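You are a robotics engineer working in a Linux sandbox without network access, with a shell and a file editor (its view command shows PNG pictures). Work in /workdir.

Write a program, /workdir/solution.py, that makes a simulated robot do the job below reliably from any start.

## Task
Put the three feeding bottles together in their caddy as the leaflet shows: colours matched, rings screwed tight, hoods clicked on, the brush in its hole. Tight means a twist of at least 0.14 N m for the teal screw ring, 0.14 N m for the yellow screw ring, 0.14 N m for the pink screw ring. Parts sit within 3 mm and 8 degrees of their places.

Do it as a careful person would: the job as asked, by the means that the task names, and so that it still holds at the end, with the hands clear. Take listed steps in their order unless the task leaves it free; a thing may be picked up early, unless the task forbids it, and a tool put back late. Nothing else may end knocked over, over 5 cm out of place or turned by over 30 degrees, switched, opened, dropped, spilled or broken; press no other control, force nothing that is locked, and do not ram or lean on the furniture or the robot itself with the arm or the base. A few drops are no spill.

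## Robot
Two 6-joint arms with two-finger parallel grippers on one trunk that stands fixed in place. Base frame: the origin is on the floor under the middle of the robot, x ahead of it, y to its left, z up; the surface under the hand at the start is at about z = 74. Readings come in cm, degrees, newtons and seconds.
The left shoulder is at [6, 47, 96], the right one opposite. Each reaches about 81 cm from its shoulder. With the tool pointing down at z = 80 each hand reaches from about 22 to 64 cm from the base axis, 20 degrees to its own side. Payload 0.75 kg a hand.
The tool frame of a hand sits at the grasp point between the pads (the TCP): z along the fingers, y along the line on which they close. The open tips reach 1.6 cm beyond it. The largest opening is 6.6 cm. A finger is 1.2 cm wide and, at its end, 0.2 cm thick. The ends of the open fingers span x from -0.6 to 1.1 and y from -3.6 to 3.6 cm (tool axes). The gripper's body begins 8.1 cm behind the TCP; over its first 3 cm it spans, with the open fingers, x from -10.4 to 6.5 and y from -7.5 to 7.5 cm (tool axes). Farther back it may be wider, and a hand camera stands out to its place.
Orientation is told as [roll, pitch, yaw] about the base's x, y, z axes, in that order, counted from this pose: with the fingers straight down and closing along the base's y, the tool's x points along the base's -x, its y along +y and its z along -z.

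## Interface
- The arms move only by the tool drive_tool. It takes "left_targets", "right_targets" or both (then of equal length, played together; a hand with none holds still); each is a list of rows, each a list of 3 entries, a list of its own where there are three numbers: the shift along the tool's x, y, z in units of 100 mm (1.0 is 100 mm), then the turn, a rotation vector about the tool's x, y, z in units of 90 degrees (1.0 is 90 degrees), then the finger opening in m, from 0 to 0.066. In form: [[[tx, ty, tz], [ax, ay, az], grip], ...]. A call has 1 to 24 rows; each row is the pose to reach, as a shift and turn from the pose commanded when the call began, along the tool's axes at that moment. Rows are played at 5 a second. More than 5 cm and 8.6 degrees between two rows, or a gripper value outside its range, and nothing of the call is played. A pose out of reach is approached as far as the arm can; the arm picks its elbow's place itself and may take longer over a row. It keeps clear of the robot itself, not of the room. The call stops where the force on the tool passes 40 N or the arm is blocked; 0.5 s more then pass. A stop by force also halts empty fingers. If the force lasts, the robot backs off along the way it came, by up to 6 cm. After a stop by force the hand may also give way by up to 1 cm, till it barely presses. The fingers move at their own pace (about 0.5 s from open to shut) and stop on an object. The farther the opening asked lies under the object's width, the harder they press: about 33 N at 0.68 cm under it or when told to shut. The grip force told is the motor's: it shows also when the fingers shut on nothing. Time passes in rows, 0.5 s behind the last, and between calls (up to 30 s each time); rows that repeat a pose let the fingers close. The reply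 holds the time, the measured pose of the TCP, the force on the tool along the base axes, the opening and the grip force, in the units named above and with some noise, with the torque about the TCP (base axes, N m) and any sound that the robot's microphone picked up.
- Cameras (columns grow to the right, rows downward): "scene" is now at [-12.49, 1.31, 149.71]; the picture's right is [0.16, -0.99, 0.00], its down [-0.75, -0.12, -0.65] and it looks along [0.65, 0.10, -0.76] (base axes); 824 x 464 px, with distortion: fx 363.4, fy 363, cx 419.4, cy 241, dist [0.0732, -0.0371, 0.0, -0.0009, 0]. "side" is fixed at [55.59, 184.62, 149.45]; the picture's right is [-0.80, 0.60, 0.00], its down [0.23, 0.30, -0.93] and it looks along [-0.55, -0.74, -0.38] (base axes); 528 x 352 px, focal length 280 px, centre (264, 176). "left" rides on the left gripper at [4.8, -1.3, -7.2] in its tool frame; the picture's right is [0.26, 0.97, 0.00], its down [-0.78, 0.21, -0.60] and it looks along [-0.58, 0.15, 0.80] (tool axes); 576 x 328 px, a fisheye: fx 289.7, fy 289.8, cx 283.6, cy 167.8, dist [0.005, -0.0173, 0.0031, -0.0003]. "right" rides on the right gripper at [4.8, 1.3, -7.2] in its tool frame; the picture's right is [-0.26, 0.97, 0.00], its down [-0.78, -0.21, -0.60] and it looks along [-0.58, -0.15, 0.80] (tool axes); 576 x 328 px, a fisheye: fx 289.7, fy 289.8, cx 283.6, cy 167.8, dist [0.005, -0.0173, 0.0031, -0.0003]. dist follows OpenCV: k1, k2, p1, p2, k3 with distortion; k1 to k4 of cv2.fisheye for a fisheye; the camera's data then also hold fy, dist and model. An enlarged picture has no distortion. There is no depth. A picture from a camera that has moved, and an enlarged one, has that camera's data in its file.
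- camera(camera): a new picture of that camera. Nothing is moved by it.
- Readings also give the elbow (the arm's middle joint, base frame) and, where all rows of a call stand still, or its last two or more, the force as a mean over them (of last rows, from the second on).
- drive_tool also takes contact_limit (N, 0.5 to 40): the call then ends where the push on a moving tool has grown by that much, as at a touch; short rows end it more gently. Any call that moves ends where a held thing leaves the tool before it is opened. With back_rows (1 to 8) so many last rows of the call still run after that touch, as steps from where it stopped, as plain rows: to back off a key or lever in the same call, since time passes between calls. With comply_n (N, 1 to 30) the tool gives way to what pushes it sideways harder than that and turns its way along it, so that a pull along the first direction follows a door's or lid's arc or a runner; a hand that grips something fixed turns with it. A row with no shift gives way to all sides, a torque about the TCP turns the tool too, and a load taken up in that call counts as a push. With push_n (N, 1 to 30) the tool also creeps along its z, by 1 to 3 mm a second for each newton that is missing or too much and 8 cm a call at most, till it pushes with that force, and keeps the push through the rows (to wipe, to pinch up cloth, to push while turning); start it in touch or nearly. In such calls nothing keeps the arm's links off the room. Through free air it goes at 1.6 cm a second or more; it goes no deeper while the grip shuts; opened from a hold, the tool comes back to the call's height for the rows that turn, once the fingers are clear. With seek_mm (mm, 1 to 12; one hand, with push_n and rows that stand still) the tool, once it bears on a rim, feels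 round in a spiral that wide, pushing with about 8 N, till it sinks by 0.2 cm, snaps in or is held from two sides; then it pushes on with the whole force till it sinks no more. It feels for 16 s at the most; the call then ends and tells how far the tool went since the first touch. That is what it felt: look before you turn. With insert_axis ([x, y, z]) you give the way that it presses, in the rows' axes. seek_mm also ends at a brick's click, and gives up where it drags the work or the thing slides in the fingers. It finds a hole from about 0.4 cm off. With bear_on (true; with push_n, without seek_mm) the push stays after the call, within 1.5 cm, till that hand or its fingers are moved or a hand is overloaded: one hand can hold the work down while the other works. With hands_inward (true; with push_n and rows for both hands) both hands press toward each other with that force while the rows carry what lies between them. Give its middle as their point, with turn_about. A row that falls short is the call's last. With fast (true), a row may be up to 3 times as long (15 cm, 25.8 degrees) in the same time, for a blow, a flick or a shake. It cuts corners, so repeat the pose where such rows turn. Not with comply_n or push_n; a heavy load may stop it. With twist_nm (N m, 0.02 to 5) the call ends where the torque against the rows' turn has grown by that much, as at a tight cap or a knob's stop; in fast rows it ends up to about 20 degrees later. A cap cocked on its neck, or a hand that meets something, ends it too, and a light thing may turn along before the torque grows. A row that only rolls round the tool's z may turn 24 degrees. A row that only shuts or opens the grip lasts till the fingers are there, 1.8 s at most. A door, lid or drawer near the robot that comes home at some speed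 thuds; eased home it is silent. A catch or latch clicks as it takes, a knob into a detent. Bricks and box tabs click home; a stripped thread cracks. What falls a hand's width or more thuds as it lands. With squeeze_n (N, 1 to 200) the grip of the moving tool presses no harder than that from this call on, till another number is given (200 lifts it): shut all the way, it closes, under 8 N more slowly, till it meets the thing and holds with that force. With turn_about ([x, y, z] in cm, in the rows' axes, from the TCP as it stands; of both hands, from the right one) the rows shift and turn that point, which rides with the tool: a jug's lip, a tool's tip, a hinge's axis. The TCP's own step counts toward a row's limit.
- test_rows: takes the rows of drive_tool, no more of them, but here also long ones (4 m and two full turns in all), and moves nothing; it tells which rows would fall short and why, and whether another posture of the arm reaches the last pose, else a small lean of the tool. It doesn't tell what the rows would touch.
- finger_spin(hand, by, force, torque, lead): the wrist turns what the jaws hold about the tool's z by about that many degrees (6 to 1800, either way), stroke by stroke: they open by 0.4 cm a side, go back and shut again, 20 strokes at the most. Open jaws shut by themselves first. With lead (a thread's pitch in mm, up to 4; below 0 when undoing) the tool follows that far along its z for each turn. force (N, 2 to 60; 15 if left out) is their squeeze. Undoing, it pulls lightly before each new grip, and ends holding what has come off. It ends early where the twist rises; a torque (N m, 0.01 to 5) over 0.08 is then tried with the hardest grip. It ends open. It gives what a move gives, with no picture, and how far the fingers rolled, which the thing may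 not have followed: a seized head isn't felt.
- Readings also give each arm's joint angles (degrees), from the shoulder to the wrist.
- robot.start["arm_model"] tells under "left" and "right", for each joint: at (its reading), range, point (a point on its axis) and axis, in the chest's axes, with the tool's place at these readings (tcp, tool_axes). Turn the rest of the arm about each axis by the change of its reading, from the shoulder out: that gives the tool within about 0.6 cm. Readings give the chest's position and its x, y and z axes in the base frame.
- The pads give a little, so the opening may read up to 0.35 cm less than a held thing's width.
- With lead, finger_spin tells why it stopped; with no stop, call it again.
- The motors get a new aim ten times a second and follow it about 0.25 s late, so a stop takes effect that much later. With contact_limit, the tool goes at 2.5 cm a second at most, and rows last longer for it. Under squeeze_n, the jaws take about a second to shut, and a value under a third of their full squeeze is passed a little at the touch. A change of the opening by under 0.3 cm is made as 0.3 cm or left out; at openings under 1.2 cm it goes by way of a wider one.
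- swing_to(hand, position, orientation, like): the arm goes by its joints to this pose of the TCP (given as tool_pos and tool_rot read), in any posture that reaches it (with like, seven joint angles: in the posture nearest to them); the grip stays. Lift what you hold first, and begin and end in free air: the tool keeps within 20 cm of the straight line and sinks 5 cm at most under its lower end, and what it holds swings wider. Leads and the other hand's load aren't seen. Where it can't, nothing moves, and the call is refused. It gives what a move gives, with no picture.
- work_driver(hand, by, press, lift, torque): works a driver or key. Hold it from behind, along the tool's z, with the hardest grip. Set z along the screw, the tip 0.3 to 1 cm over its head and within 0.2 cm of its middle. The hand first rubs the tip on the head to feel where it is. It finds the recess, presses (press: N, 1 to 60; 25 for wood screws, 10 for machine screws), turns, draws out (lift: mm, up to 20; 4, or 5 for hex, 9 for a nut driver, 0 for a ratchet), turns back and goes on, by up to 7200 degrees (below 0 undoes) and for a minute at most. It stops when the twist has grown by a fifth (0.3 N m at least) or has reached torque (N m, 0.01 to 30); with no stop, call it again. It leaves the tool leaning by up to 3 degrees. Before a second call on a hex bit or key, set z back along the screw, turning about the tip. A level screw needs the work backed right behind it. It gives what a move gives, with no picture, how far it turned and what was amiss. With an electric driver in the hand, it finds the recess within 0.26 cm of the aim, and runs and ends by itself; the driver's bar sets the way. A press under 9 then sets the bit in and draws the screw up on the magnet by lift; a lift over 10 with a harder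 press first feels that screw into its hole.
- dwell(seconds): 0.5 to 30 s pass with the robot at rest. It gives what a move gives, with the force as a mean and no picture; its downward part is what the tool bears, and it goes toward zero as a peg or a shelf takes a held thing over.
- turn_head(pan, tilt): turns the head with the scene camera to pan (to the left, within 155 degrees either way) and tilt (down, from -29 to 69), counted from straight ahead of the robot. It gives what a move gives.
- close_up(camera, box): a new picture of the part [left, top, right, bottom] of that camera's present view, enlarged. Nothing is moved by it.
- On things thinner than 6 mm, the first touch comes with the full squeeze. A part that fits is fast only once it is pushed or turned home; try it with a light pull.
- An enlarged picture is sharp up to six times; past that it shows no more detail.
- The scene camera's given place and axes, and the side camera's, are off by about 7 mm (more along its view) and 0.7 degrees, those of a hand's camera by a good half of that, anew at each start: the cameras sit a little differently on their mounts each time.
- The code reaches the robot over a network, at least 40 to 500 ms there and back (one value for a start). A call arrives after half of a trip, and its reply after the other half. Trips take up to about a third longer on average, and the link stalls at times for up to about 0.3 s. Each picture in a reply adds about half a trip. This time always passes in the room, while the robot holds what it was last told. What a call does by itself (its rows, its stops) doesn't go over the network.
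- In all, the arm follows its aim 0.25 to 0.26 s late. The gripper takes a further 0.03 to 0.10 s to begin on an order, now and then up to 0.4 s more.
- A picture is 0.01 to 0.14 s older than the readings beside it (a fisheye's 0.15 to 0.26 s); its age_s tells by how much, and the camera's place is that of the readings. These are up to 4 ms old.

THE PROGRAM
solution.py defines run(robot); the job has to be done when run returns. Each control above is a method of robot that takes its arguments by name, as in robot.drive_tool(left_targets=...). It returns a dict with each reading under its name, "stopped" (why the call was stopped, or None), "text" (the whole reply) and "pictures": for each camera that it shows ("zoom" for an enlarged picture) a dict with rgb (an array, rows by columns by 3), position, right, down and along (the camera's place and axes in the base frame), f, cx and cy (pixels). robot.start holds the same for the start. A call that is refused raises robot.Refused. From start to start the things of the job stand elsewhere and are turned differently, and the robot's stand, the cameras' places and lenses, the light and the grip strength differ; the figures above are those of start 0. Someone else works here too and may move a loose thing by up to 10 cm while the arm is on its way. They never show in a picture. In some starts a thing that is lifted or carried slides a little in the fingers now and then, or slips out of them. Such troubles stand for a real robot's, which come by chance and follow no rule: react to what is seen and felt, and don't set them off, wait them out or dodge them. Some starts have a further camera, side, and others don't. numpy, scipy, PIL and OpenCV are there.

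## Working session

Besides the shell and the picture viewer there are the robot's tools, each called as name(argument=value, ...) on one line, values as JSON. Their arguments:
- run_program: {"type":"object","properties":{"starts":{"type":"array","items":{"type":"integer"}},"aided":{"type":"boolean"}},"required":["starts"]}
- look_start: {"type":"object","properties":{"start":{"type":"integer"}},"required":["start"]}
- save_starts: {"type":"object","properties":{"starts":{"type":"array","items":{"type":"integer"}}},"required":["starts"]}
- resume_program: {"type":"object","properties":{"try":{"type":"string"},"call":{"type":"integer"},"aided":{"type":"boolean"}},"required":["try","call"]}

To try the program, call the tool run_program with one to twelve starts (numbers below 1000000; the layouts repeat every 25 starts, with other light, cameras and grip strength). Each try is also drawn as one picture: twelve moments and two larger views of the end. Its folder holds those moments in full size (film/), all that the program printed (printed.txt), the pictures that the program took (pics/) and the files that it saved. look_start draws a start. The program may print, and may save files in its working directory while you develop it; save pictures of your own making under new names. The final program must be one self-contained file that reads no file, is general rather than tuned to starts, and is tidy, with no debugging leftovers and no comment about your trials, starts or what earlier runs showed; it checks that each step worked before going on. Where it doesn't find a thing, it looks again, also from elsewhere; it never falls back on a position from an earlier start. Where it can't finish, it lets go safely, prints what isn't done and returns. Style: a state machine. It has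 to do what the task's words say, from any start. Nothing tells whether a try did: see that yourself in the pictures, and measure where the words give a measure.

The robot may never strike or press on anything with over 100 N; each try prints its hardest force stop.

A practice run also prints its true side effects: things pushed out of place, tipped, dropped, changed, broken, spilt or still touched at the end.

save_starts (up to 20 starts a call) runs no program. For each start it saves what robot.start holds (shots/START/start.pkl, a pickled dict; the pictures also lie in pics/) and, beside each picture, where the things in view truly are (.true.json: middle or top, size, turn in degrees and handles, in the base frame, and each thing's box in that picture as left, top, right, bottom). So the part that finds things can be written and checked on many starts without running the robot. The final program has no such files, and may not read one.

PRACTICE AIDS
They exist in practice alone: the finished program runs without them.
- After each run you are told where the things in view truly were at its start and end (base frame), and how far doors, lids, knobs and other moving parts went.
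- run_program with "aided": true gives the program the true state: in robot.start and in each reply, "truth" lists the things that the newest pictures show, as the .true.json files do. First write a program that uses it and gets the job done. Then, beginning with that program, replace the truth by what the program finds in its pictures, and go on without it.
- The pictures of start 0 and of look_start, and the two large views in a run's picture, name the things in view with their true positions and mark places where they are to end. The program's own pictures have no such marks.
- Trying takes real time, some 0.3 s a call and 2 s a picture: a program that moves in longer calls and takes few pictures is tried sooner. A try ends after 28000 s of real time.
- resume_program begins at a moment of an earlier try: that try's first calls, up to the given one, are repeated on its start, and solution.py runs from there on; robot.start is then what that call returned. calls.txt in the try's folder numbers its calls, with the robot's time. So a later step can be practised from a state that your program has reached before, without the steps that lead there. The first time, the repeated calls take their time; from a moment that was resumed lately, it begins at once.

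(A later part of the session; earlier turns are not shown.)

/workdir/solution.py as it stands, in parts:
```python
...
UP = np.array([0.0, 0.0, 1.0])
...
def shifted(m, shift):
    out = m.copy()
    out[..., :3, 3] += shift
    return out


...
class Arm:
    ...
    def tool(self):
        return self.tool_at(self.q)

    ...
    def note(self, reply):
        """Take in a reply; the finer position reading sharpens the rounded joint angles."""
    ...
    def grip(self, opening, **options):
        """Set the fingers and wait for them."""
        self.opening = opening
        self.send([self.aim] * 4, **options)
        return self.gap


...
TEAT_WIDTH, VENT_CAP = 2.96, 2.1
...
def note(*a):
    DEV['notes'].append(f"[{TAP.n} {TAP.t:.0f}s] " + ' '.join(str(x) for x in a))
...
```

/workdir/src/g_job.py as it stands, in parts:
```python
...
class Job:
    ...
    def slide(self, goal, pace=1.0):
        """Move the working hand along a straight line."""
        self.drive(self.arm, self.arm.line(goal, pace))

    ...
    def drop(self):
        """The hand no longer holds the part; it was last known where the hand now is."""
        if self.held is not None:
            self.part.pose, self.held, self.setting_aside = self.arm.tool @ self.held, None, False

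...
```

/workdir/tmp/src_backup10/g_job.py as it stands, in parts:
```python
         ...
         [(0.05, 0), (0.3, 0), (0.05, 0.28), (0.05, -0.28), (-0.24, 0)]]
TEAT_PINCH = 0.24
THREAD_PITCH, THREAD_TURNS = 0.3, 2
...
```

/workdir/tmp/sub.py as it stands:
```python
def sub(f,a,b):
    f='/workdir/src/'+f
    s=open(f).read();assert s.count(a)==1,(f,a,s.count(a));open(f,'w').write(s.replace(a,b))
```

```bash
cd /workdir; ls; ls tmp | head -100; wc -l src/*.py; cat src/g_job.py
```

```text
build.py
pics
runs
shots
solution.py
src
start0
tmp
a.png
b.png
b1.png
b2.png
c1.py
cad.py
col.py
cs.py
e1.py
e10.py
e11.py
e2.py
e3.py
e4.py
fin.py
final_028.py
final_038.py
fits.pkl
fr.pkl
g.py
ih.py
k4.py
k5.py
k6.py
kin.py
kin2.py
kin3.py
ld.py
lg.py
m0.png
m1.png
m2.png
m3.png
m4.png
mem.txt
mont.py
mont2.py
o1
o1.txt
o2
o2.txt
o3.txt
p.out
pl.py
r_006_0.pkl
r_006_9.pkl
r_007_0.pkl
r_007_13.pkl
r_007_23.pkl
s_006_0.pkl
s_006_9.pkl
s_007_0.pkl
s_007_13.pkl
s_007_23.pkl
sc0.pkl
sc1.pkl
sc10.pkl
sc11.pkl
sc2.pkl
sc3.pkl
sc4.pkl
sc5.pkl
sc6.pkl
sc7.pkl
sc8.pkl
sc9.pkl
sh.py
sh2.py
src_backup1
src_backup10
src_backup2
src_backup3
src_backup4
src_backup5
src_backup6
src_backup7
src_backup8
src_backup9
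sub.py
t1.py
t10.py
t11.py
t12.py
t13.py
t14.py
t15.py
t16.py
t17.py
t18.py
t2.py
t20.py
t21.py
t22.py
t23.py
t24.py
t25.py
t26.py
t27.py
t28.py
t29.py
   133 src/a_geom.py
   215 src/b_arm.py
   349 src/c_view.py
   220 src/d_parts.py
   383 src/e_scene.py
   275 src/f_plan.py
   678 src/g_job.py
    23 src/x_base.py
    23 src/x_body.py
    20 src/x_brush.py
     3 src/x_cap.py
    82 src/x_dev.py
    72 src/x_gather.py
    20 src/x_noise.py
     2 src/x_par.py
    24 src/x_screw.py
    33 src/x_short.py
     9 src/x_teat.py
    50 src/x_wob.py
  2614 total


# ---------------------------------------------------------------- the job

WORK_TOP = 74.0
CADDY_TOP = WORK_TOP - MAT_LOW[2]
# For each kind of part: the height of its seat over the caddy's top; how far over the seat it is clear of
# everything, first meets its guide, is aimed at last and may be left; the squeeze that it is held with.
Fitting = collections.namedtuple("Fitting", "height rise entry aim play squeeze")
FITTINGS = {"bottle": Fitting(-2.3, 4.5, 2.3, -0.2, 0.7, 25), "vent": Fitting(2.3, 7.5, 0.9, 0.0, 0.6, 14),
            "teat": Fitting(8.8, 3.3, 1.0, 0.3, 0.65, 200), "ring": Fitting(7.95, 6.0, 1.2, -0.3, 0.4, 20),
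            "hood": Fitting(9.45, 5.0, 0.8, -0.3, 0.35, 200), "brush": Fitting(-2.3, 4.5, 2.3, -0.2, 0.7, 200)}
# Rounds of offsets (along the camera's view, across it) at which a part that does not go in is tried again.
PECKS = [[(0.05, 0), (0.15, 0.12), (0.15, -0.12), (-0.08, 0.12), (-0.08, -0.12)],
         [(0.05, 0), (0.3, 0), (0.05, 0.28), (0.05, -0.28), (-0.24, 0)]]
TEAT_PINCH = 0.37
THREAD_PITCH, THREAD_TURNS = 0.3, 2
TIGHT, TWIST_MARGIN = 0.14, 0.07  # N m
MOST_SETBACKS, MOST_SURVEYS, MOST_MOVES = 30, 8, 70


def in_short_order(arm, tools):
    """Numbers of the tool poses, each time going on to the nearest."""
    q, at, left, order = arm.joints_for(tools)[0], arm.q, list(range(len(tools))), []
    while left:
        order.append(left.pop(int(np.argmin(norm(q[left] - at)))))
        at = q[order[-1]]
    return order


def levelled(caddy):
    """A measured pose of the caddy, stood level on the mat."""
    return pose(about(2, math.degrees(math.atan2(caddy[1, 0], caddy[0, 0]))), [*caddy[:2, 3], CADDY_TOP])


class Job:
    """The state machine. Each state is a method that gives the next state; a setback leads to recover."""

    def __init__(self, robot):
        self.robot = robot
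        self.arms = [Arm(robot, name) for name in HANDS]
        self.scene = Scene(pose(position=[53, 0, CADDY_TOP]))
        self.planner = Planner(self.scene, self.arms)
        self.sightings = []
        self.colours = None
        self.stage = "bottle"
        self.surveys = self.setbacks = self.moves = self.idle = 0
        self.shunned = collections.defaultdict(list)
        self.part = self.arm = self.hold = self.origin = self.place = self.hole = None
        self.held = None
        self.setting_aside = self.reviewed = False
        self.views, self.pecks = [], []

    # -- moving

    def travel(self, arm, goal):
        for other in self.arms:
            if other is not arm:
                self.park(other)
        self.go(arm, goal)

    def bulk(self, arm):
        """Balls that fill a hand and what it holds, and the parts that these stand for."""
        balls = hand_balls(arm, max(arm.gap, arm.opening))
        if arm is not self.arm or self.held is None:
            return balls, []
        load = apply(self.held, SKINS[self.part.kind][::3])
        return np.vstack([balls, np.c_[load, np.full(len(load), 0.3)]]), [self.part]

    def go(self, arm, goal):
        path, at = [], arm.q
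        for corner in self.planner.route(arm, goal, *self.bulk(arm)):
            path += list(arm.joint_path(at, corner))
            at = corner
        self.drive(arm, path)

    def drive(self, arm, path, **options):
        stopped = arm.follow(path, **options)
        if stopped:
            if "left the tool" in stopped:
                self.drop()
            raise Setback(f"the {arm.name} arm was stopped: {stopped}")

    def park(self, arm):
        rest = pose(pointing(0, 0), [28, 47 * arm.side, 112])
        if arm.aim is None:
            arm.swing(rest)
        elif gap_between(arm.tool, rest)[0] > 5:
            self.go(arm, rest)

    def slide(self, goal, pace=1.0):
        """Move the working hand along a straight line."""
        self.drive(self.arm, self.arm.line(goal, pace))

    def close_grasp(self, place, rise=LIFT):
        """The tool pose for the present hold at a place, such that the hand can slide there from where it is."""
        return self.planner.grasp(self.arm, self.hold, self.part, place, rise, self.arm.tool, 35)

    def drop(self):
        """The hand no longer holds the part; it was last known where the hand now is."""
        if self.held is not None:
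            self.part.pose, self.held, self.setting_aside = self.arm.tool @ self.held, None, False

    def let_go(self):
        """Open the working hand and draw it back along its fingers, or else upward."""
        arm = self.arm
        self.drop()
        arm.grip(self.planner.widest(arm, arm.tool, self.part, min(max(self.hold.opening, arm.gap + 1), FULL_OPENING)),
                 squeeze_n=200)
        goals = [backed(arm.tool, STANDOFF), shifted(backed(arm.tool, 3), 4 * UP), shifted(arm.tool, 4 * UP)]
        for goal in goals:
            if arm.ease(goal) > -0.3:
                self.slide(goal)
                break

    def line_up(self, goal):
        """Come down to a pose, and again if the hand lands beside it; gives the offset to aim at from there on."""
        arm, offset = self.arm, np.zeros(3)
        for _ in range(3):
            start = shifted(goal, offset + 1.8 * UP)
            self.drive(arm, [*arm.line(start), *arm.line(shifted(goal, offset), 0.4, start)])
            miss = (goal - arm.tool)[:3, 3]
            note("line up", miss, -miss[2], gap_between(goal, arm.tool)[1])  # dev
            offset[2] = np.clip(offset[2] + miss[2], -0.8, 0.5)
            if norm(miss[:2]) < 0.08:
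                break
            offset[:2] += 0.8 * miss[:2]
        return offset

    def peck(self, tool, fitting):
        """Lower the held part on to its guide and, if it enters, home; false where it is held up."""
        arm, height = self.arm, fitting.entry + 0.4
        aimed = shifted(tool, self.line_up(shifted(tool, height * UP)))
        for goal, play in [(fitting.entry - 0.8, 0.4)] * (fitting.entry > 1) + [(fitting.aim, fitting.play)]:
            self.drive(arm, arm.line(shifted(aimed, goal * UP), 0.3, shifted(aimed, height * UP)))
            height, lag = goal, arm.tool[2, 3] - tool[2, 3] - max(goal, 0)
            note(f"peck {goal:.1f} miss 0 lag {lag:.2f}", arm.tool[:3, 3] - tool[:3, 3], arm.reply[arm.name + "_contact_force"])  # dev
            if lag > play:
                return False
        return True

    def push(self):
        """Press straight down, harder and harder, till something snaps home."""
        arm, q = self.arm, self.arm.q
        for force in range(6, 35, 4):
            self.drive(arm, [q] * 2, press=force)
            note("push", force, arm.tool[:3, 3] - arm.tool_at(q)[:3, 3], arm.reply[arm.name + "_contact_force"], arm.heard)  # dev
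            if "snap" in arm.heard:
                break
        self.drive(arm, [q] * 7, press=np.linspace(force, 0, 7))
        return "snap" in arm.heard

    def stroke(self, tools, force, limit=None):
        """Grip the ring, turn it while pressing its bottle into the caddy, and go back.

        Gives how far it went and the twist at the end; that is infinite where it has grown by the limit."""
        arm, path = self.arm, self.arm.joints_for(tools)[0]
        arm.settle(tools[0], 0.1, 3)
        if abs(arm.grip(0, squeeze_n=200) - self.hold.width) > 0.5:
            raise Setback(f"the fingers missed the {self.part}")
        self.drive(arm, [path[0]] * 4, press=np.linspace(force / 4, force, 4))
        stopped = arm.follow(path[1:], press=force, **({"twist_nm": limit} if limit else {}))
        steps, twist = int(np.argmin(norm(path - arm.q))), arm.reply[arm.name + "_torque"][2]
        note("stroke", force, "turned", self.part.turned, "T", twist, "from", 0, "steps", steps, stopped, "F", arm.reply[arm.name + "_contact_force"], "off", arm.tool[:3, 3] - tools[steps][:3, 3], arm.heard)  # dev
        if not stopped:
            self.drive(arm, [path[-1]] * 3, press=np.linspace(0.7 * force, 4, 3))
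        elif "twist" not in stopped and "torque" not in stopped:
            raise Setback(f"the {arm.name} arm was stopped: {stopped}")
        arm.grip(self.hold.opening)
        self.drive(arm, path[steps::-1])
        return steps * STROKE_STEP, np.inf if stopped else twist

    # -- looking

    def look(self, arm, points, margin=6):
        arm.note(self.robot.dwell(seconds=0.5))
        return photograph(arm, points, margin)

    def sight(self, arm, margin=12):
        """Look at the caddy and calibrate on it; false if it was not found."""
        view = self.look(arm, apply(self.scene.caddy, CADDY_CORNERS), margin)
        found = sight_caddy(view, CADDY_TOP)
        if found is None:
            return False
        camera, info, self.colours = found
        if not any(sighting.arm is arm for sighting in self.sightings):
            arm.white = white_of(view, camera)
        caddy = self.scene.caddy if self.sightings else view.camera @ inverse(camera)
        self.sightings.append(Sighting(arm, view.q, camera, info))
        self.scene.anchor(calibrate(self.arms, self.sightings, levelled(caddy)))
        return True

    def learn(self, arm, count=13):
        """Calibrate an arm on the caddy, from postures that differ as much as they can."""
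        tools = self.planner.viewpoints(arm, self.scene.spot(-1, -2, 0), (28, 33, 40), hand_balls(arm, arm.gap),
                                        (-135, -90, -45, 0, 45, 90, 135, 180))[0]
        tools = tools[angle(tools[:, :3, 2], -UP) < 55]
        q = arm.joints_for(tools)[0] / [15, 12, 25, 35, 25, 90]
        chosen = [int(np.argmin(norm(q - q.mean(0))))]
        while len(chosen) < count:
            chosen.append(int(np.argmax(norm(q[:, None] - q[chosen]).min(1))))
        for k in in_short_order(arm, tools[chosen]):
            self.travel(arm, tools[chosen[k]])
            self.sight(arm)

    def side_view(self, tool):
        """A tool pose that shows the part clearly, from another side than the hand at that pose does."""
        arm, part = self.arm, self.part
        tools, eyes = self.planner.viewpoints(arm, part.middle, (19, 25), hand_balls(arm, arm.gap),
                                              (self.hold.roll - 30, self.hold.roll + 30))
        if not len(tools):
            return None
        apart = angle(eyes - part.middle, (tool @ arm.camera_mount())[:3, 3] - part.middle)
        behind_bristles = (part.kind == "brush") & (angle(eyes - part.middle, part.pose[:3, 2]) < 25)
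        cost = (abs(apart - 50) / 10 + norm(arm.joints_for(tools)[0] - arm.joints_for(tool)[0]) / 50
                + 5 * behind_bristles)
        order = np.argsort(cost)[:25]
        points = ball(part.middle, 1.5)
        cost = [cost[k] + 6 * self.scene.hidden(eyes[k], unit(points - eyes[k]), norm(points - eyes[k]) - 1.5,
                                                [part, "mat"]).mean() for k in order]
        return tools[order[np.argmin(cost)]]

    def follow_part(self):
        """Sharpen the part's pose with one more view; it may turn out to lean, or to lie the other way round."""
        part, scene = self.part, self.scene
        self.views.append(self.look(self.arm, ball(part.middle, PAINTED[part.kind].radius + 2.5)))
        masks = [scene.unexplained(view, part.paint, [part]) for view in self.views]
        place, lean, other = part.pose, 6, None
        if part.kind == "brush" and place[2, 2] > 0.95:
            place, lean, other = pose(position=part.middle - PAINTED["brush"].centre), 0.5, place
        elif len(self.views) == 1 and (part.kind in ("ring", "hood") or part.kind == "brush" and place[2, 2] < 0.7):
            other = turned_over(part.kind, place)
        for _ in range(4):
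            last, (place, share) = place, refined(part.kind, place, self.views, masks, (1, 1, 0.3, lean, lean, 6))
            if angle(place[:3, 2], last[:3, 2]) < 4:
                break
        if other is not None:
            other, rival = refined(part.kind, other, self.views, masks, (1, 1, 0.3, 6, 6, 6))
            note("other way up", f"{rival:.2f} against {share:.2f}")  # dev
            place = other if rival > share + 0.15 else place
        cover, sight = scene.agreement(part.kind, place, self.views[-1:], masks[-1:], [part])
        note("follow", part, place[:3, 3], place[:3, 2], f"moved {middle_of(part.kind, place) - part.middle} share {share:.2f} cover {cover:.2f} sight {sight:.2f}")  # dev
        if cover < 0.64 and sight > 0.15:
            raise Setback(f"the {part} is not where it was")
        part.pose = place

    def look_in_hand(self):
        """Measure how the part sits between the fingers; gives how far it has moved in them."""
        arm, part = self.arm, self.part
        part.pose = arm.tool @ self.held
        view = self.look(arm, ball(part.middle, PAINTED[part.kind].radius + 1))
        place, share = self.scene.in_hand(part, view)
        held = inverse(view.tool) @ place
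        note("in hand", held[:3, 3], held[:3, 2], f"moved {held[:3, 3] - self.held[:3, 3]} {angle(held[:3, 2], self.held[:3, 2]):.1f} share {share:.2f} gap {arm.gap}")  # dev
        line = np.outer([0, 2], BODIES[part.kind].centre)
        moved = norm(apply(held, line) - apply(self.held, line)).max()
        if share < 0.2 or arm.gap < 0.25 or (moved > 1.5 and arm.reply[arm.name + "_grasp_force"] < 0.4):
            self.drop()
            raise Setback(f"the {part} is not in the hand")
        if share < 0.4:
            raise Setback(f"the {part} sits askew in the hand")
        self.held, self.hold = held, copy.copy(self.hold)
        self.hold.tool = inverse(held)
        return moved

    def caddy_view(self, tool, target, shunned):
        """A tool pose much like one that shows much of the caddy round a target, and the edges that it shows."""
< truncated lines 397-506 >
...find_leaflet(views)
        self.scene.observe(views)
        lost = any(part.pose is None for part in self.scene.parts)
        note("lost", [str(part) for part in self.scene.parts if part.pose is None])  # dev
        return self.survey if lost and self.surveys == 1 else self.choose

    def choose(self):
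        """Take the next part in the leaflet's order, and plan its first move."""
        scene, planner = self.scene, self.planner
        todo = [part for part in scene.parts if not part.done]
        stage = todo[0].kind if todo else None
        if stage != self.stage:
            self.stage = stage
            return self.review
        if not todo or self.setbacks > MOST_SETBACKS or self.moves > MOST_MOVES:
            return self.finish
        due = [part for part in todo if part.kind == stage and part.pose is not None]
        for part in due:
            if part.seated:
                self.part = part
                return self.screw if stage == "ring" else self.press
        if stage == "bottle":
            seats = [self.seat("bottle", hole) for hole in range(3)]
            behind = [part for part in todo if part.pose is not None and scene.local(part.middle)[0] > 0]
            walled = [part for part in behind if planner.walled_in(part, seats)]
            due = [part for part in walled if part not in due] + sorted(due, key=lambda part: part not in walled)
        for part in due:
            hole = self.hole_for(part)
            seat = self.seat(part.kind, hole)
            move = planner.first_move(part, seat, FITTINGS[part.kind].rise, self.shunned[part], part.kind != stage)
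            if move:
                self.part, (self.arm, self.hold, self.place) = part, move
                self.hole = hole if self.place is seat else None
                self.moves, self.idle = self.moves + 1, 0
                note("move", part, self.arm.name, self.hold.slant, self.hold.roll, self.hold.width, "hole", self.hole, self.place[:3, 3])  # dev
                return self.inspect
        self.idle += 1
        if due and self.idle == 1:
            self.part = due[0]
            return self.search
        return self.survey if self.idle < 4 else self.finish

    def inspect(self):
        """Look at the part from the side, and then from where the fingers will come."""
        arm, part, planned = self.arm, self.part, self.part.pose
        self.views = []
        self.shunned[part].append((arm, self.hold))
        tool = self.planner.grasp(arm, self.hold, part, part.pose)
        aside = self.side_view(backed(tool, STANDOFF))
        if aside is not None:
            self.travel(arm, aside)
            self.follow_part()
            if angle(part.pose[:3, 2], planned[:3, 2]) > 45:
                return self.choose
        tool = self.planner.grasp(arm, self.hold, part, part.pose, near=tool)
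        arm.opening = self.planner.widest(arm, tool, part, self.hold.opening)
        self.travel(arm, backed(tool, STANDOFF))
        self.follow_part()
        return self.take

    def take(self):
        """Bring the fingers round the part, shut them and lift.

        They come to a vent's cap too narrow to catch on its flange, and pinch a soft teat only a little.
        An arm that is stretched out follows small corrections badly, so beside the part it makes only large ones."""
        arm, part, hold = self.arm, self.part, self.hold
        self.slide(backed(self.close_grasp(part.pose), 3.2))
        self.follow_part()
        tool, self.origin = self.close_grasp(part.pose), part.pose
        if hold.width == VENT_CAP:
            arm.grip(hold.opening)
        arm.settle(backed(tool, 3.0), 0.12, 2)
        self.slide(tool, 0.6)
        arm.settle(tool, 0.12 if arm.ease(tool) > 2.4 else 0.3, 2)
        gap = arm.grip(hold.width - TEAT_PINCH if part.kind == "teat" else 0, squeeze_n=FITTINGS[part.kind].squeeze)
        note(f"gripped {gap} of {hold.width}", arm.tool[:3, 3] - tool[:3, 3])  # dev
        if not 0.25 < gap < 2 * BODIES[part.kind].width + 0.5:
            raise Setback(f"the fingers missed the {part}")
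        held = inverse(arm.tool) @ part.pose
        self.held = pose(aligning(held[:3, 2], held[:3, 2] * [1, 0, 1])) @ held
        self.held[1, 3] = 0
        self.slide(shifted(arm.tool, LIFT * UP))
        self.look_in_hand()
        self.shunned[part].pop()
        self.pecks = list(PECKS)
        return self.carry

    def carry(self):
        """Bring the part over its place, and again if it has slid in the fingers meanwhile."""
        arm, part, rise, near = self.arm, self.part, LIFT, None
        if self.hole is not None:
            rise = FITTINGS[part.kind].rise
            near = shifted(self.planner.grasp(arm, self.hold, part, self.place, rise), rise * UP)
            self.check_caddy(near, np.r_[self.place[:2, 3], CADDY_TOP])
            self.place = self.seat(part.kind, self.hole)
        for _ in range(3):
            near = shifted(self.planner.grasp(arm, self.hold, part, self.place, rise, near), rise * UP)
            self.travel(arm, near)
            if self.look_in_hand() < 0.5:
                break
        return self.set_down if self.hole is None else self.insert

    def set_down(self):
        """Put the part down in the open and let go."""
        self.slide(shifted(self.close_grasp(self.place, 0), -0.1 * UP), 0.5)
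        self.let_go()
        self.views = []
        self.follow_part()
        return self.choose

    def insert(self):
        """Lower the part into its seat; where it does not enter, lift it, look again and try a little aside.

        The tries may shift the caddy, so that is looked at again between their rounds."""
        arm, part, fitting = self.arm, self.part, FITTINGS[self.part.kind]
        arm.heard = ""
        for along, across in self.pecks.pop(0):
            tool = self.close_grasp(self.place, 0)
            ahead = unit((self.place[:3, 3] - (tool @ arm.camera_mount())[:3, 3]) * [1, 1, 0])
            if self.peck(shifted(tool, along * ahead + across * np.cross(UP, ahead)), fitting):
                part.fast = part.kind == "hood" and self.push()
                return self.loosen if part.kind == "teat" else self.release
            self.slide(shifted(tool, (fitting.entry + 3) * UP), 0.7)
            self.look_in_hand()
        if not self.pecks:
            raise Setback(f"the {part} does not go into its place")
        self.slide(shifted(self.close_grasp(self.place, 0), fitting.rise * UP))
        return self.carry

    def loosen(self):
        """A pinched teat may be too narrow to pass over the vent's cap: ease the fingers and follow it down."""
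        self.drop()
        home = shifted(self.arm.tool, (self.place - self.part.pose)[2, 3] * UP)
        self.arm.grip(TEAT_WIDTH + 0.3)
        note("loosened", self.arm.gap)  # dev
        self.slide(home, 0.3)
        note("followed down", self.arm.tool[:3, 3] - home[:3, 3])  # dev
        return self.release

    def release(self):
        """Let go, and check that the part sits where it should."""
        part, hole, self.hole = self.part, self.hole, None
        self.let_go()
        part.pose, self.views = self.place, []
        for aside in (False, True):
            if aside:
                tool = self.side_view(self.arm.tool)
                if tool is None:
                    break
                self.travel(self.arm, tool)
            self.views.append(self.look(self.arm, ball(part.middle, PAINTED[part.kind].radius + 2.5)))
            if self.in_place(part, self.views) or part.fast:
                part.seated, part.hole, part.turned, part.pushes = True, hole, 0, 0
                self.reviewed = False
                return self.choose
        raise Setback(f"the {part} does not sit in its place")

    def screw(self):
        """Turn the ring, stroke by stroke, till it has run down and has twice borne more than the full twist."""
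        ring, whole = self.part, 360 * THREAD_TURNS

        def seated():
            return shifted(self.seat("ring", ring.hole), -THREAD_PITCH * min(ring.turned, whole) / 360 * UP)

        def turn_on(force, limit=None):
            steps = max(int((whole + 30 - ring.turned) / STROKE_STEP), 6)
            turned, twist = self.stroke(ring.pose @ tools[:steps + 1], force, limit)
            ring.turned += max(turned, 15)
            ring.pose = seated()
            return twist

        ring.pose = seated()
        arm, self.hold, tools = self.planner.stroke(ring)
        self.arm, arm.opening, tools = arm, self.hold.opening, inverse(ring.pose) @ tools
        note("screw", arm.name, self.hold.slant, self.hold.roll, len(tools))  # dev
        self.check_caddy(backed(ring.pose @ tools[0], STANDOFF), np.r_[ring.pose[:2, 3], CADDY_TOP])
        self.travel(arm, backed(ring.pose @ tools[0], STANDOFF))
        self.slide(ring.pose @ tools[0])
        loose, twists = [], []
        while ring.turned + STROKE_STEP * len(tools) < whole - 100:
            loose.append(turn_on(11))
        while ring.turned < whole - 30:
            turn_on(21, TIGHT + TWIST_MARGIN)
        for margin in TWIST_MARGIN * np.clip(np.linspace(1.2, -0.6, 10), 0, 1):
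            twists.append(turn_on(26, TIGHT + TWIST_MARGIN) - np.median(loose or [0.08]))
            if sum(twist > TIGHT + margin for twist in twists) > 1:
                break
        else:
            raise Setback(f"the {ring} does not come tight")
        self.let_go()
        note("screwed", np.round(twists, 2))  # dev
        if self.in_place(ring, [self.look(arm, ball(ring.middle, 5))], 1.4) is False:
            self.stage = None
            raise Setback(f"the {ring} does not sit straight")
        ring.fast = True
        print(f"The {ring} has twice borne a twist of {min(sorted(twists)[-2], TIGHT + TWIST_MARGIN):.2f} N m or more.")
        return self.choose

    def press(self):
        """Click a hood on that has not clicked under the grip: push on its top with the shut fingers."""
        hood = self.part
        self.arm, self.hold = self.planner.best_hold(hood, PUSHING_HOLDS)
        tool = self.planner.grasp(self.arm, self.hold, hood, hood.pose)
        self.arm.heard = ""
        self.arm.grip(0, squeeze_n=200)
        self.travel(self.arm, shifted(tool, LIFT * UP))
        self.slide(shifted(tool, 0.5 * UP))
        self.arm.settle(shifted(tool, 0.4 * UP), 0.15, 3)
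        self.slide(shifted(tool, -0.2 * UP), 0.3)
        snapped = self.push()
        self.slide(shifted(tool, LIFT * UP))
        note("pressed", snapped)  # dev
        hood.fast, hood.pushes = snapped, hood.pushes + 1
        if not snapped and hood.pushes > 1:
            hood.seated = False
            raise Setback(f"the {hood} does not click on")
        return self.choose

    def review(self):
        """Look at the caddy from both sides: where it stands, and whether all that was put in still sits."""
        scene, views, caddies = self.scene, [], []
        for arm in sorted(self.arms, key=lambda arm: arm is not self.arm):
            self.travel(arm, self.planner.overview(arm, scene.spot(-1, -2, 5), 33, 0, 1.0))
            views.append(self.look(arm, apply(scene.caddy, np.vstack([CADDY_CORNERS, DOTS + [4, 0, 15]])), 12))
            found = sight_caddy(views[-1], CADDY_TOP)
            if found:
                caddies.append(levelled(views[-1].camera @ inverse(found[0])))
        note("caddy", [(inverse(scene.caddy) @ caddy)[[0, 1, 1], [3, 3, 0]] * [1, 1, 57] for caddy in caddies])  # dev
        self.reviewed = bool(caddies)
        if caddies:
            scene.move_caddy(levelled(np.mean(caddies, 0)))
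        for part in [part for hole in range(3) for part in self.uppermost(hole)] + scene.parts[-1:]:
            if part.seated and self.in_place(part, views, 1.4) is False and not part.fast:
                part.seated, self.part = False, part
                raise Setback(f"the {part} has come out of its place")
        return self.choose

    def recover(self):
        """After a setback: put aside what is still held, else see whether it fell into its seat, else look round."""
        if self.setbacks > MOST_SETBACKS + 3 or self.colours is None:
            return self.finish
        if self.arm is None:
            return self.survey
        self.arm.note(self.robot.dwell(seconds=1.0))
        if self.held is not None and not self.setting_aside:
            return self.set_aside
        if self.over_seat():
            return self.release
        self.let_go()
        return self.search

    def set_aside(self):
        """Put the held part down in the open, to take it afresh."""
        arm, part = self.arm, self.part
        self.setting_aside, part.pose = True, arm.tool @ self.held
        if self.over_seat():
            self.slide(shifted(arm.tool, max(self.place[2, 3] + FITTINGS[part.kind].rise - part.pose[2, 3], 0) * UP))
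        self.place, self.hole = self.planner.resting_place(arm, self.hold, part, self.origin), None
        self.travel(arm, shifted(self.planner.grasp(arm, self.hold, part, self.place), LIFT * UP))
        return self.set_down

    def search(self):
        """Look round the place where the part was last known, from two sides."""
        scene, part = self.scene, self.part
        if part.seated or part.pose is None:
            return self.review
        spot = np.r_[part.middle[:2], scene.mat + 2]
        arm = min(self.arms, key=lambda arm: norm(spot - arm.shoulder) - 10 * (arm is self.arm))
        scene.boxes["unseen"] = (pose(position=spot), np.array([-13, -13, -3]), np.array([13, 13, 10]))
        views = []
        for swing in (-40, 40):
            self.travel(arm, self.planner.overview(arm, spot, 38, swing))
            views.append(self.look(arm, ball(spot, 18)))
        del scene.boxes["unseen"]
        seen = scene.observe(views, part)
        note("search", part, part in seen, part.pose is not None and part.middle, "lost", [str(part) for part in self.scene.parts if part.pose is None])  # dev
        if part not in seen:
            part.pose = None
        self.stage = None if norm(scene.local(spot)[:1]) < 12 else self.stage
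        return self.choose if part in seen else self.survey

    def finish(self):
        """Clear the hands and tell what is not done."""
        for arm in self.arms:
            with contextlib.suppress(Setback, self.robot.Refused):
                self.park(arm)
        left = [str(part) for part in self.scene.parts if not part.done]
        print("Not done: " + ", ".join(left) if left else "The three bottles and the brush are in the caddy.")

    def run(self):
        state = self.begin
        while state:
            try:
                state = state()
            except (Setback, self.robot.Refused, np.linalg.LinAlgError) as setback:
                print(f"Setback: {setback}")
                self.setbacks += 1
                state = self.recover


def run(robot):
    Job(robot).run()
```

```bash
cd /workdir; cp -r src tmp/src_backup11; cd tmp; python3 - <<'E'
from sub import sub
sub('g_job.py','''        """A pinched teat may be too narrow to pass over the vent's cap: ease the fingers and follow it down."""
        self.drop()
        home = shifted(self.arm.tool, (self.place - self.part.pose)[2, 3] * UP)
        self.arm.grip(TEAT_WIDTH + 0.3)
        note("loosened", self.arm.gap)  # dev
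        self.slide(home, 0.3)
        note("followed down", self.arm.tool[:3, 3] - home[:3, 3])  # dev
        return self.release
''','''        """A pinched teat may be too narrow to pass over the vent's cap: ease the fingers, so that it sinks home."""
        self.drop()
        self.arm.grip(TEAT_WIDTH + 0.3)
        note("loosened", self.arm.gap)  # dev
        self.arm.note(self.robot.dwell(seconds=0.5))
        return self.release
''')
sub('g_job.py','TEAT_PINCH = 0.37','TEAT_PINCH = 0.24')
sub('g_job.py','0.3, 0.65, 200)','0.3, 0.6, 200)')
E
cd /workdir; python3 build.py final; awk 'length>120' solution.py; grep -n "# dev" solution.py; diff solution.py tmp/final_038.py; cp solution.py tmp/final_041.py; sed -n 395,510p src/g_job.py
```

```text
1586c1586
<             "teat": Fitting(8.8, 3.3, 1.0, 0.3, 0.6, 200), "ring": Fitting(7.95, 6.0, 1.2, -0.3, 0.4, 20),
---
>             "teat": Fitting(8.8, 3.3, 1.1, 0.0, 0.6, 200), "ring": Fitting(7.95, 6.0, 1.2, -0.3, 0.4, 20),
2061c2061
<                 return self.loosen if part.kind == "teat" else self.release
---
>                 return self.release
2068,2074d2067
< 
<     def loosen(self):
<         """A pinched teat may be too narrow to pass over the vent's cap: ease the fingers, so that it sinks home."""
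<         self.drop()
<         self.arm.grip(TEAT_WIDTH + 0.3)
<         self.arm.note(self.robot.dwell(seconds=0.5))
<         return self.release
            if part.seated:
                self.part = part
                return self.screw if stage == "ring" else self.press
        if stage == "bottle":
            seats = [self.seat("bottle", hole) for hole in range(3)]
            behind = [part for part in todo if part.pose is not None and scene.local(part.middle)[0] > 0]
            walled = [part for part in behind if planner.walled_in(part, seats)]
            due = [part for part in walled if part not in due] + sorted(due, key=lambda part: part not in walled)
        for part in due:
            hole = self.hole_for(part)
            seat = self.seat(part.kind, hole)
            move = planner.first_move(part, seat, FITTINGS[part.kind].rise, self.shunned[part], part.kind != stage)
            if move:
                self.part, (self.arm, self.hold, self.place) = part, move
                self.hole = hole if self.place is seat else None
                self.moves, self.idle = self.moves + 1, 0
                note("move", part, self.arm.name, self.hold.slant, self.hold.roll, self.hold.width, "hole", self.hole, self.place[:3, 3])  # dev
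                return self.inspect
        self.idle += 1
        if due and self.idle == 1:
            self.part = due[0]
            return self.search
        return self.survey if self.idle < 4 else self.finish

    def inspect(self):
        """Look at the part from the side, and then from where the fingers will come."""
        arm, part, planned = self.arm, self.part, self.part.pose
        self.views = []
        self.shunned[part].append((arm, self.hold))
        tool = self.planner.grasp(arm, self.hold, part, part.pose)
        aside = self.side_view(backed(tool, STANDOFF))
        if aside is not None:
            self.travel(arm, aside)
            self.follow_part()
            if angle(part.pose[:3, 2], planned[:3, 2]) > 45:
                return self.choose
        tool = self.planner.grasp(arm, self.hold, part, part.pose, near=tool)
        arm.opening = self.planner.widest(arm, tool, part, self.hold.opening)
        self.travel(arm, backed(tool, STANDOFF))
        self.follow_part()
        return self.take

    def take(self):
        """Bring the fingers round the part, shut them and lift.

        They come to a vent's cap too narrow to catch on its flange, and pinch a soft teat only a little.
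        An arm that is stretched out follows small corrections badly, so beside the part it makes only large ones."""
        arm, part, hold = self.arm, self.part, self.hold
        self.slide(backed(self.close_grasp(part.pose), 3.2))
        self.follow_part()
        tool, self.origin = self.close_grasp(part.pose), part.pose
        if hold.width == VENT_CAP:
            arm.grip(hold.opening)
        arm.settle(backed(tool, 3.0), 0.12, 2)
        self.slide(tool, 0.6)
        arm.settle(tool, 0.12 if arm.ease(tool) > 2.4 else 0.3, 2)
        gap = arm.grip(hold.width - TEAT_PINCH if part.kind == "teat" else 0, squeeze_n=FITTINGS[part.kind].squeeze)
        note(f"gripped {gap} of {hold.width}", arm.tool[:3, 3] - tool[:3, 3])  # dev
        if not 0.25 < gap < 2 * BODIES[part.kind].width + 0.5:
            raise Setback(f"the fingers missed the {part}")
        held = inverse(arm.tool) @ part.pose
        self.held = pose(aligning(held[:3, 2], held[:3, 2] * [1, 0, 1])) @ held
        self.held[1, 3] = 0
        self.slide(shifted(arm.tool, LIFT * UP))
        self.look_in_hand()
        self.shunned[part].pop()
        self.pecks = list(PECKS)
        return self.carry

    def carry(self):
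        """Bring the part over its place, and again if it has slid in the fingers meanwhile."""
        arm, part, rise, near = self.arm, self.part, LIFT, None
        if self.hole is not None:
            rise = FITTINGS[part.kind].rise
            near = shifted(self.planner.grasp(arm, self.hold, part, self.place, rise), rise * UP)
            self.check_caddy(near, np.r_[self.place[:2, 3], CADDY_TOP])
            self.place = self.seat(part.kind, self.hole)
        for _ in range(3):
            near = shifted(self.planner.grasp(arm, self.hold, part, self.place, rise, near), rise * UP)
            self.travel(arm, near)
            if self.look_in_hand() < 0.5:
                break
        return self.set_down if self.hole is None else self.insert

    def set_down(self):
        """Put the part down in the open and let go."""
        self.slide(shifted(self.close_grasp(self.place, 0), -0.1 * UP), 0.5)
        self.let_go()
        self.views = []
        self.follow_part()
        return self.choose

    def insert(self):
        """Lower the part into its seat; where it does not enter, lift it, look again and try a little aside.

        The tries may shift the caddy, so that is looked at again between their rounds."""
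        arm, part, fitting = self.arm, self.part, FITTINGS[self.part.kind]
        arm.heard = ""
        for along, across in self.pecks.pop(0):
            tool = self.close_grasp(self.place, 0)
            ahead = unit((self.place[:3, 3] - (tool @ arm.camera_mount())[:3, 3]) * [1, 1, 0])
            if self.peck(shifted(tool, along * ahead + across * np.cross(UP, ahead)), fitting):
                part.fast = part.kind == "hood" and self.push()
                return self.loosen if part.kind == "teat" else self.release
            self.slide(shifted(tool, (fitting.entry + 3) * UP), 0.7)
            self.look_in_hand()
        if not self.pecks:
            raise Setback(f"the {part} does not go into its place")
        self.slide(shifted(self.close_grasp(self.place, 0), fitting.rise * UP))
        return self.carry

    def loosen(self):
        """A pinched teat may be too narrow to pass over the vent's cap: ease the fingers, so that it sinks home."""
        self.drop()
        self.arm.grip(TEAT_WIDTH + 0.3)
        note("loosened", self.arm.gap)  # dev
```

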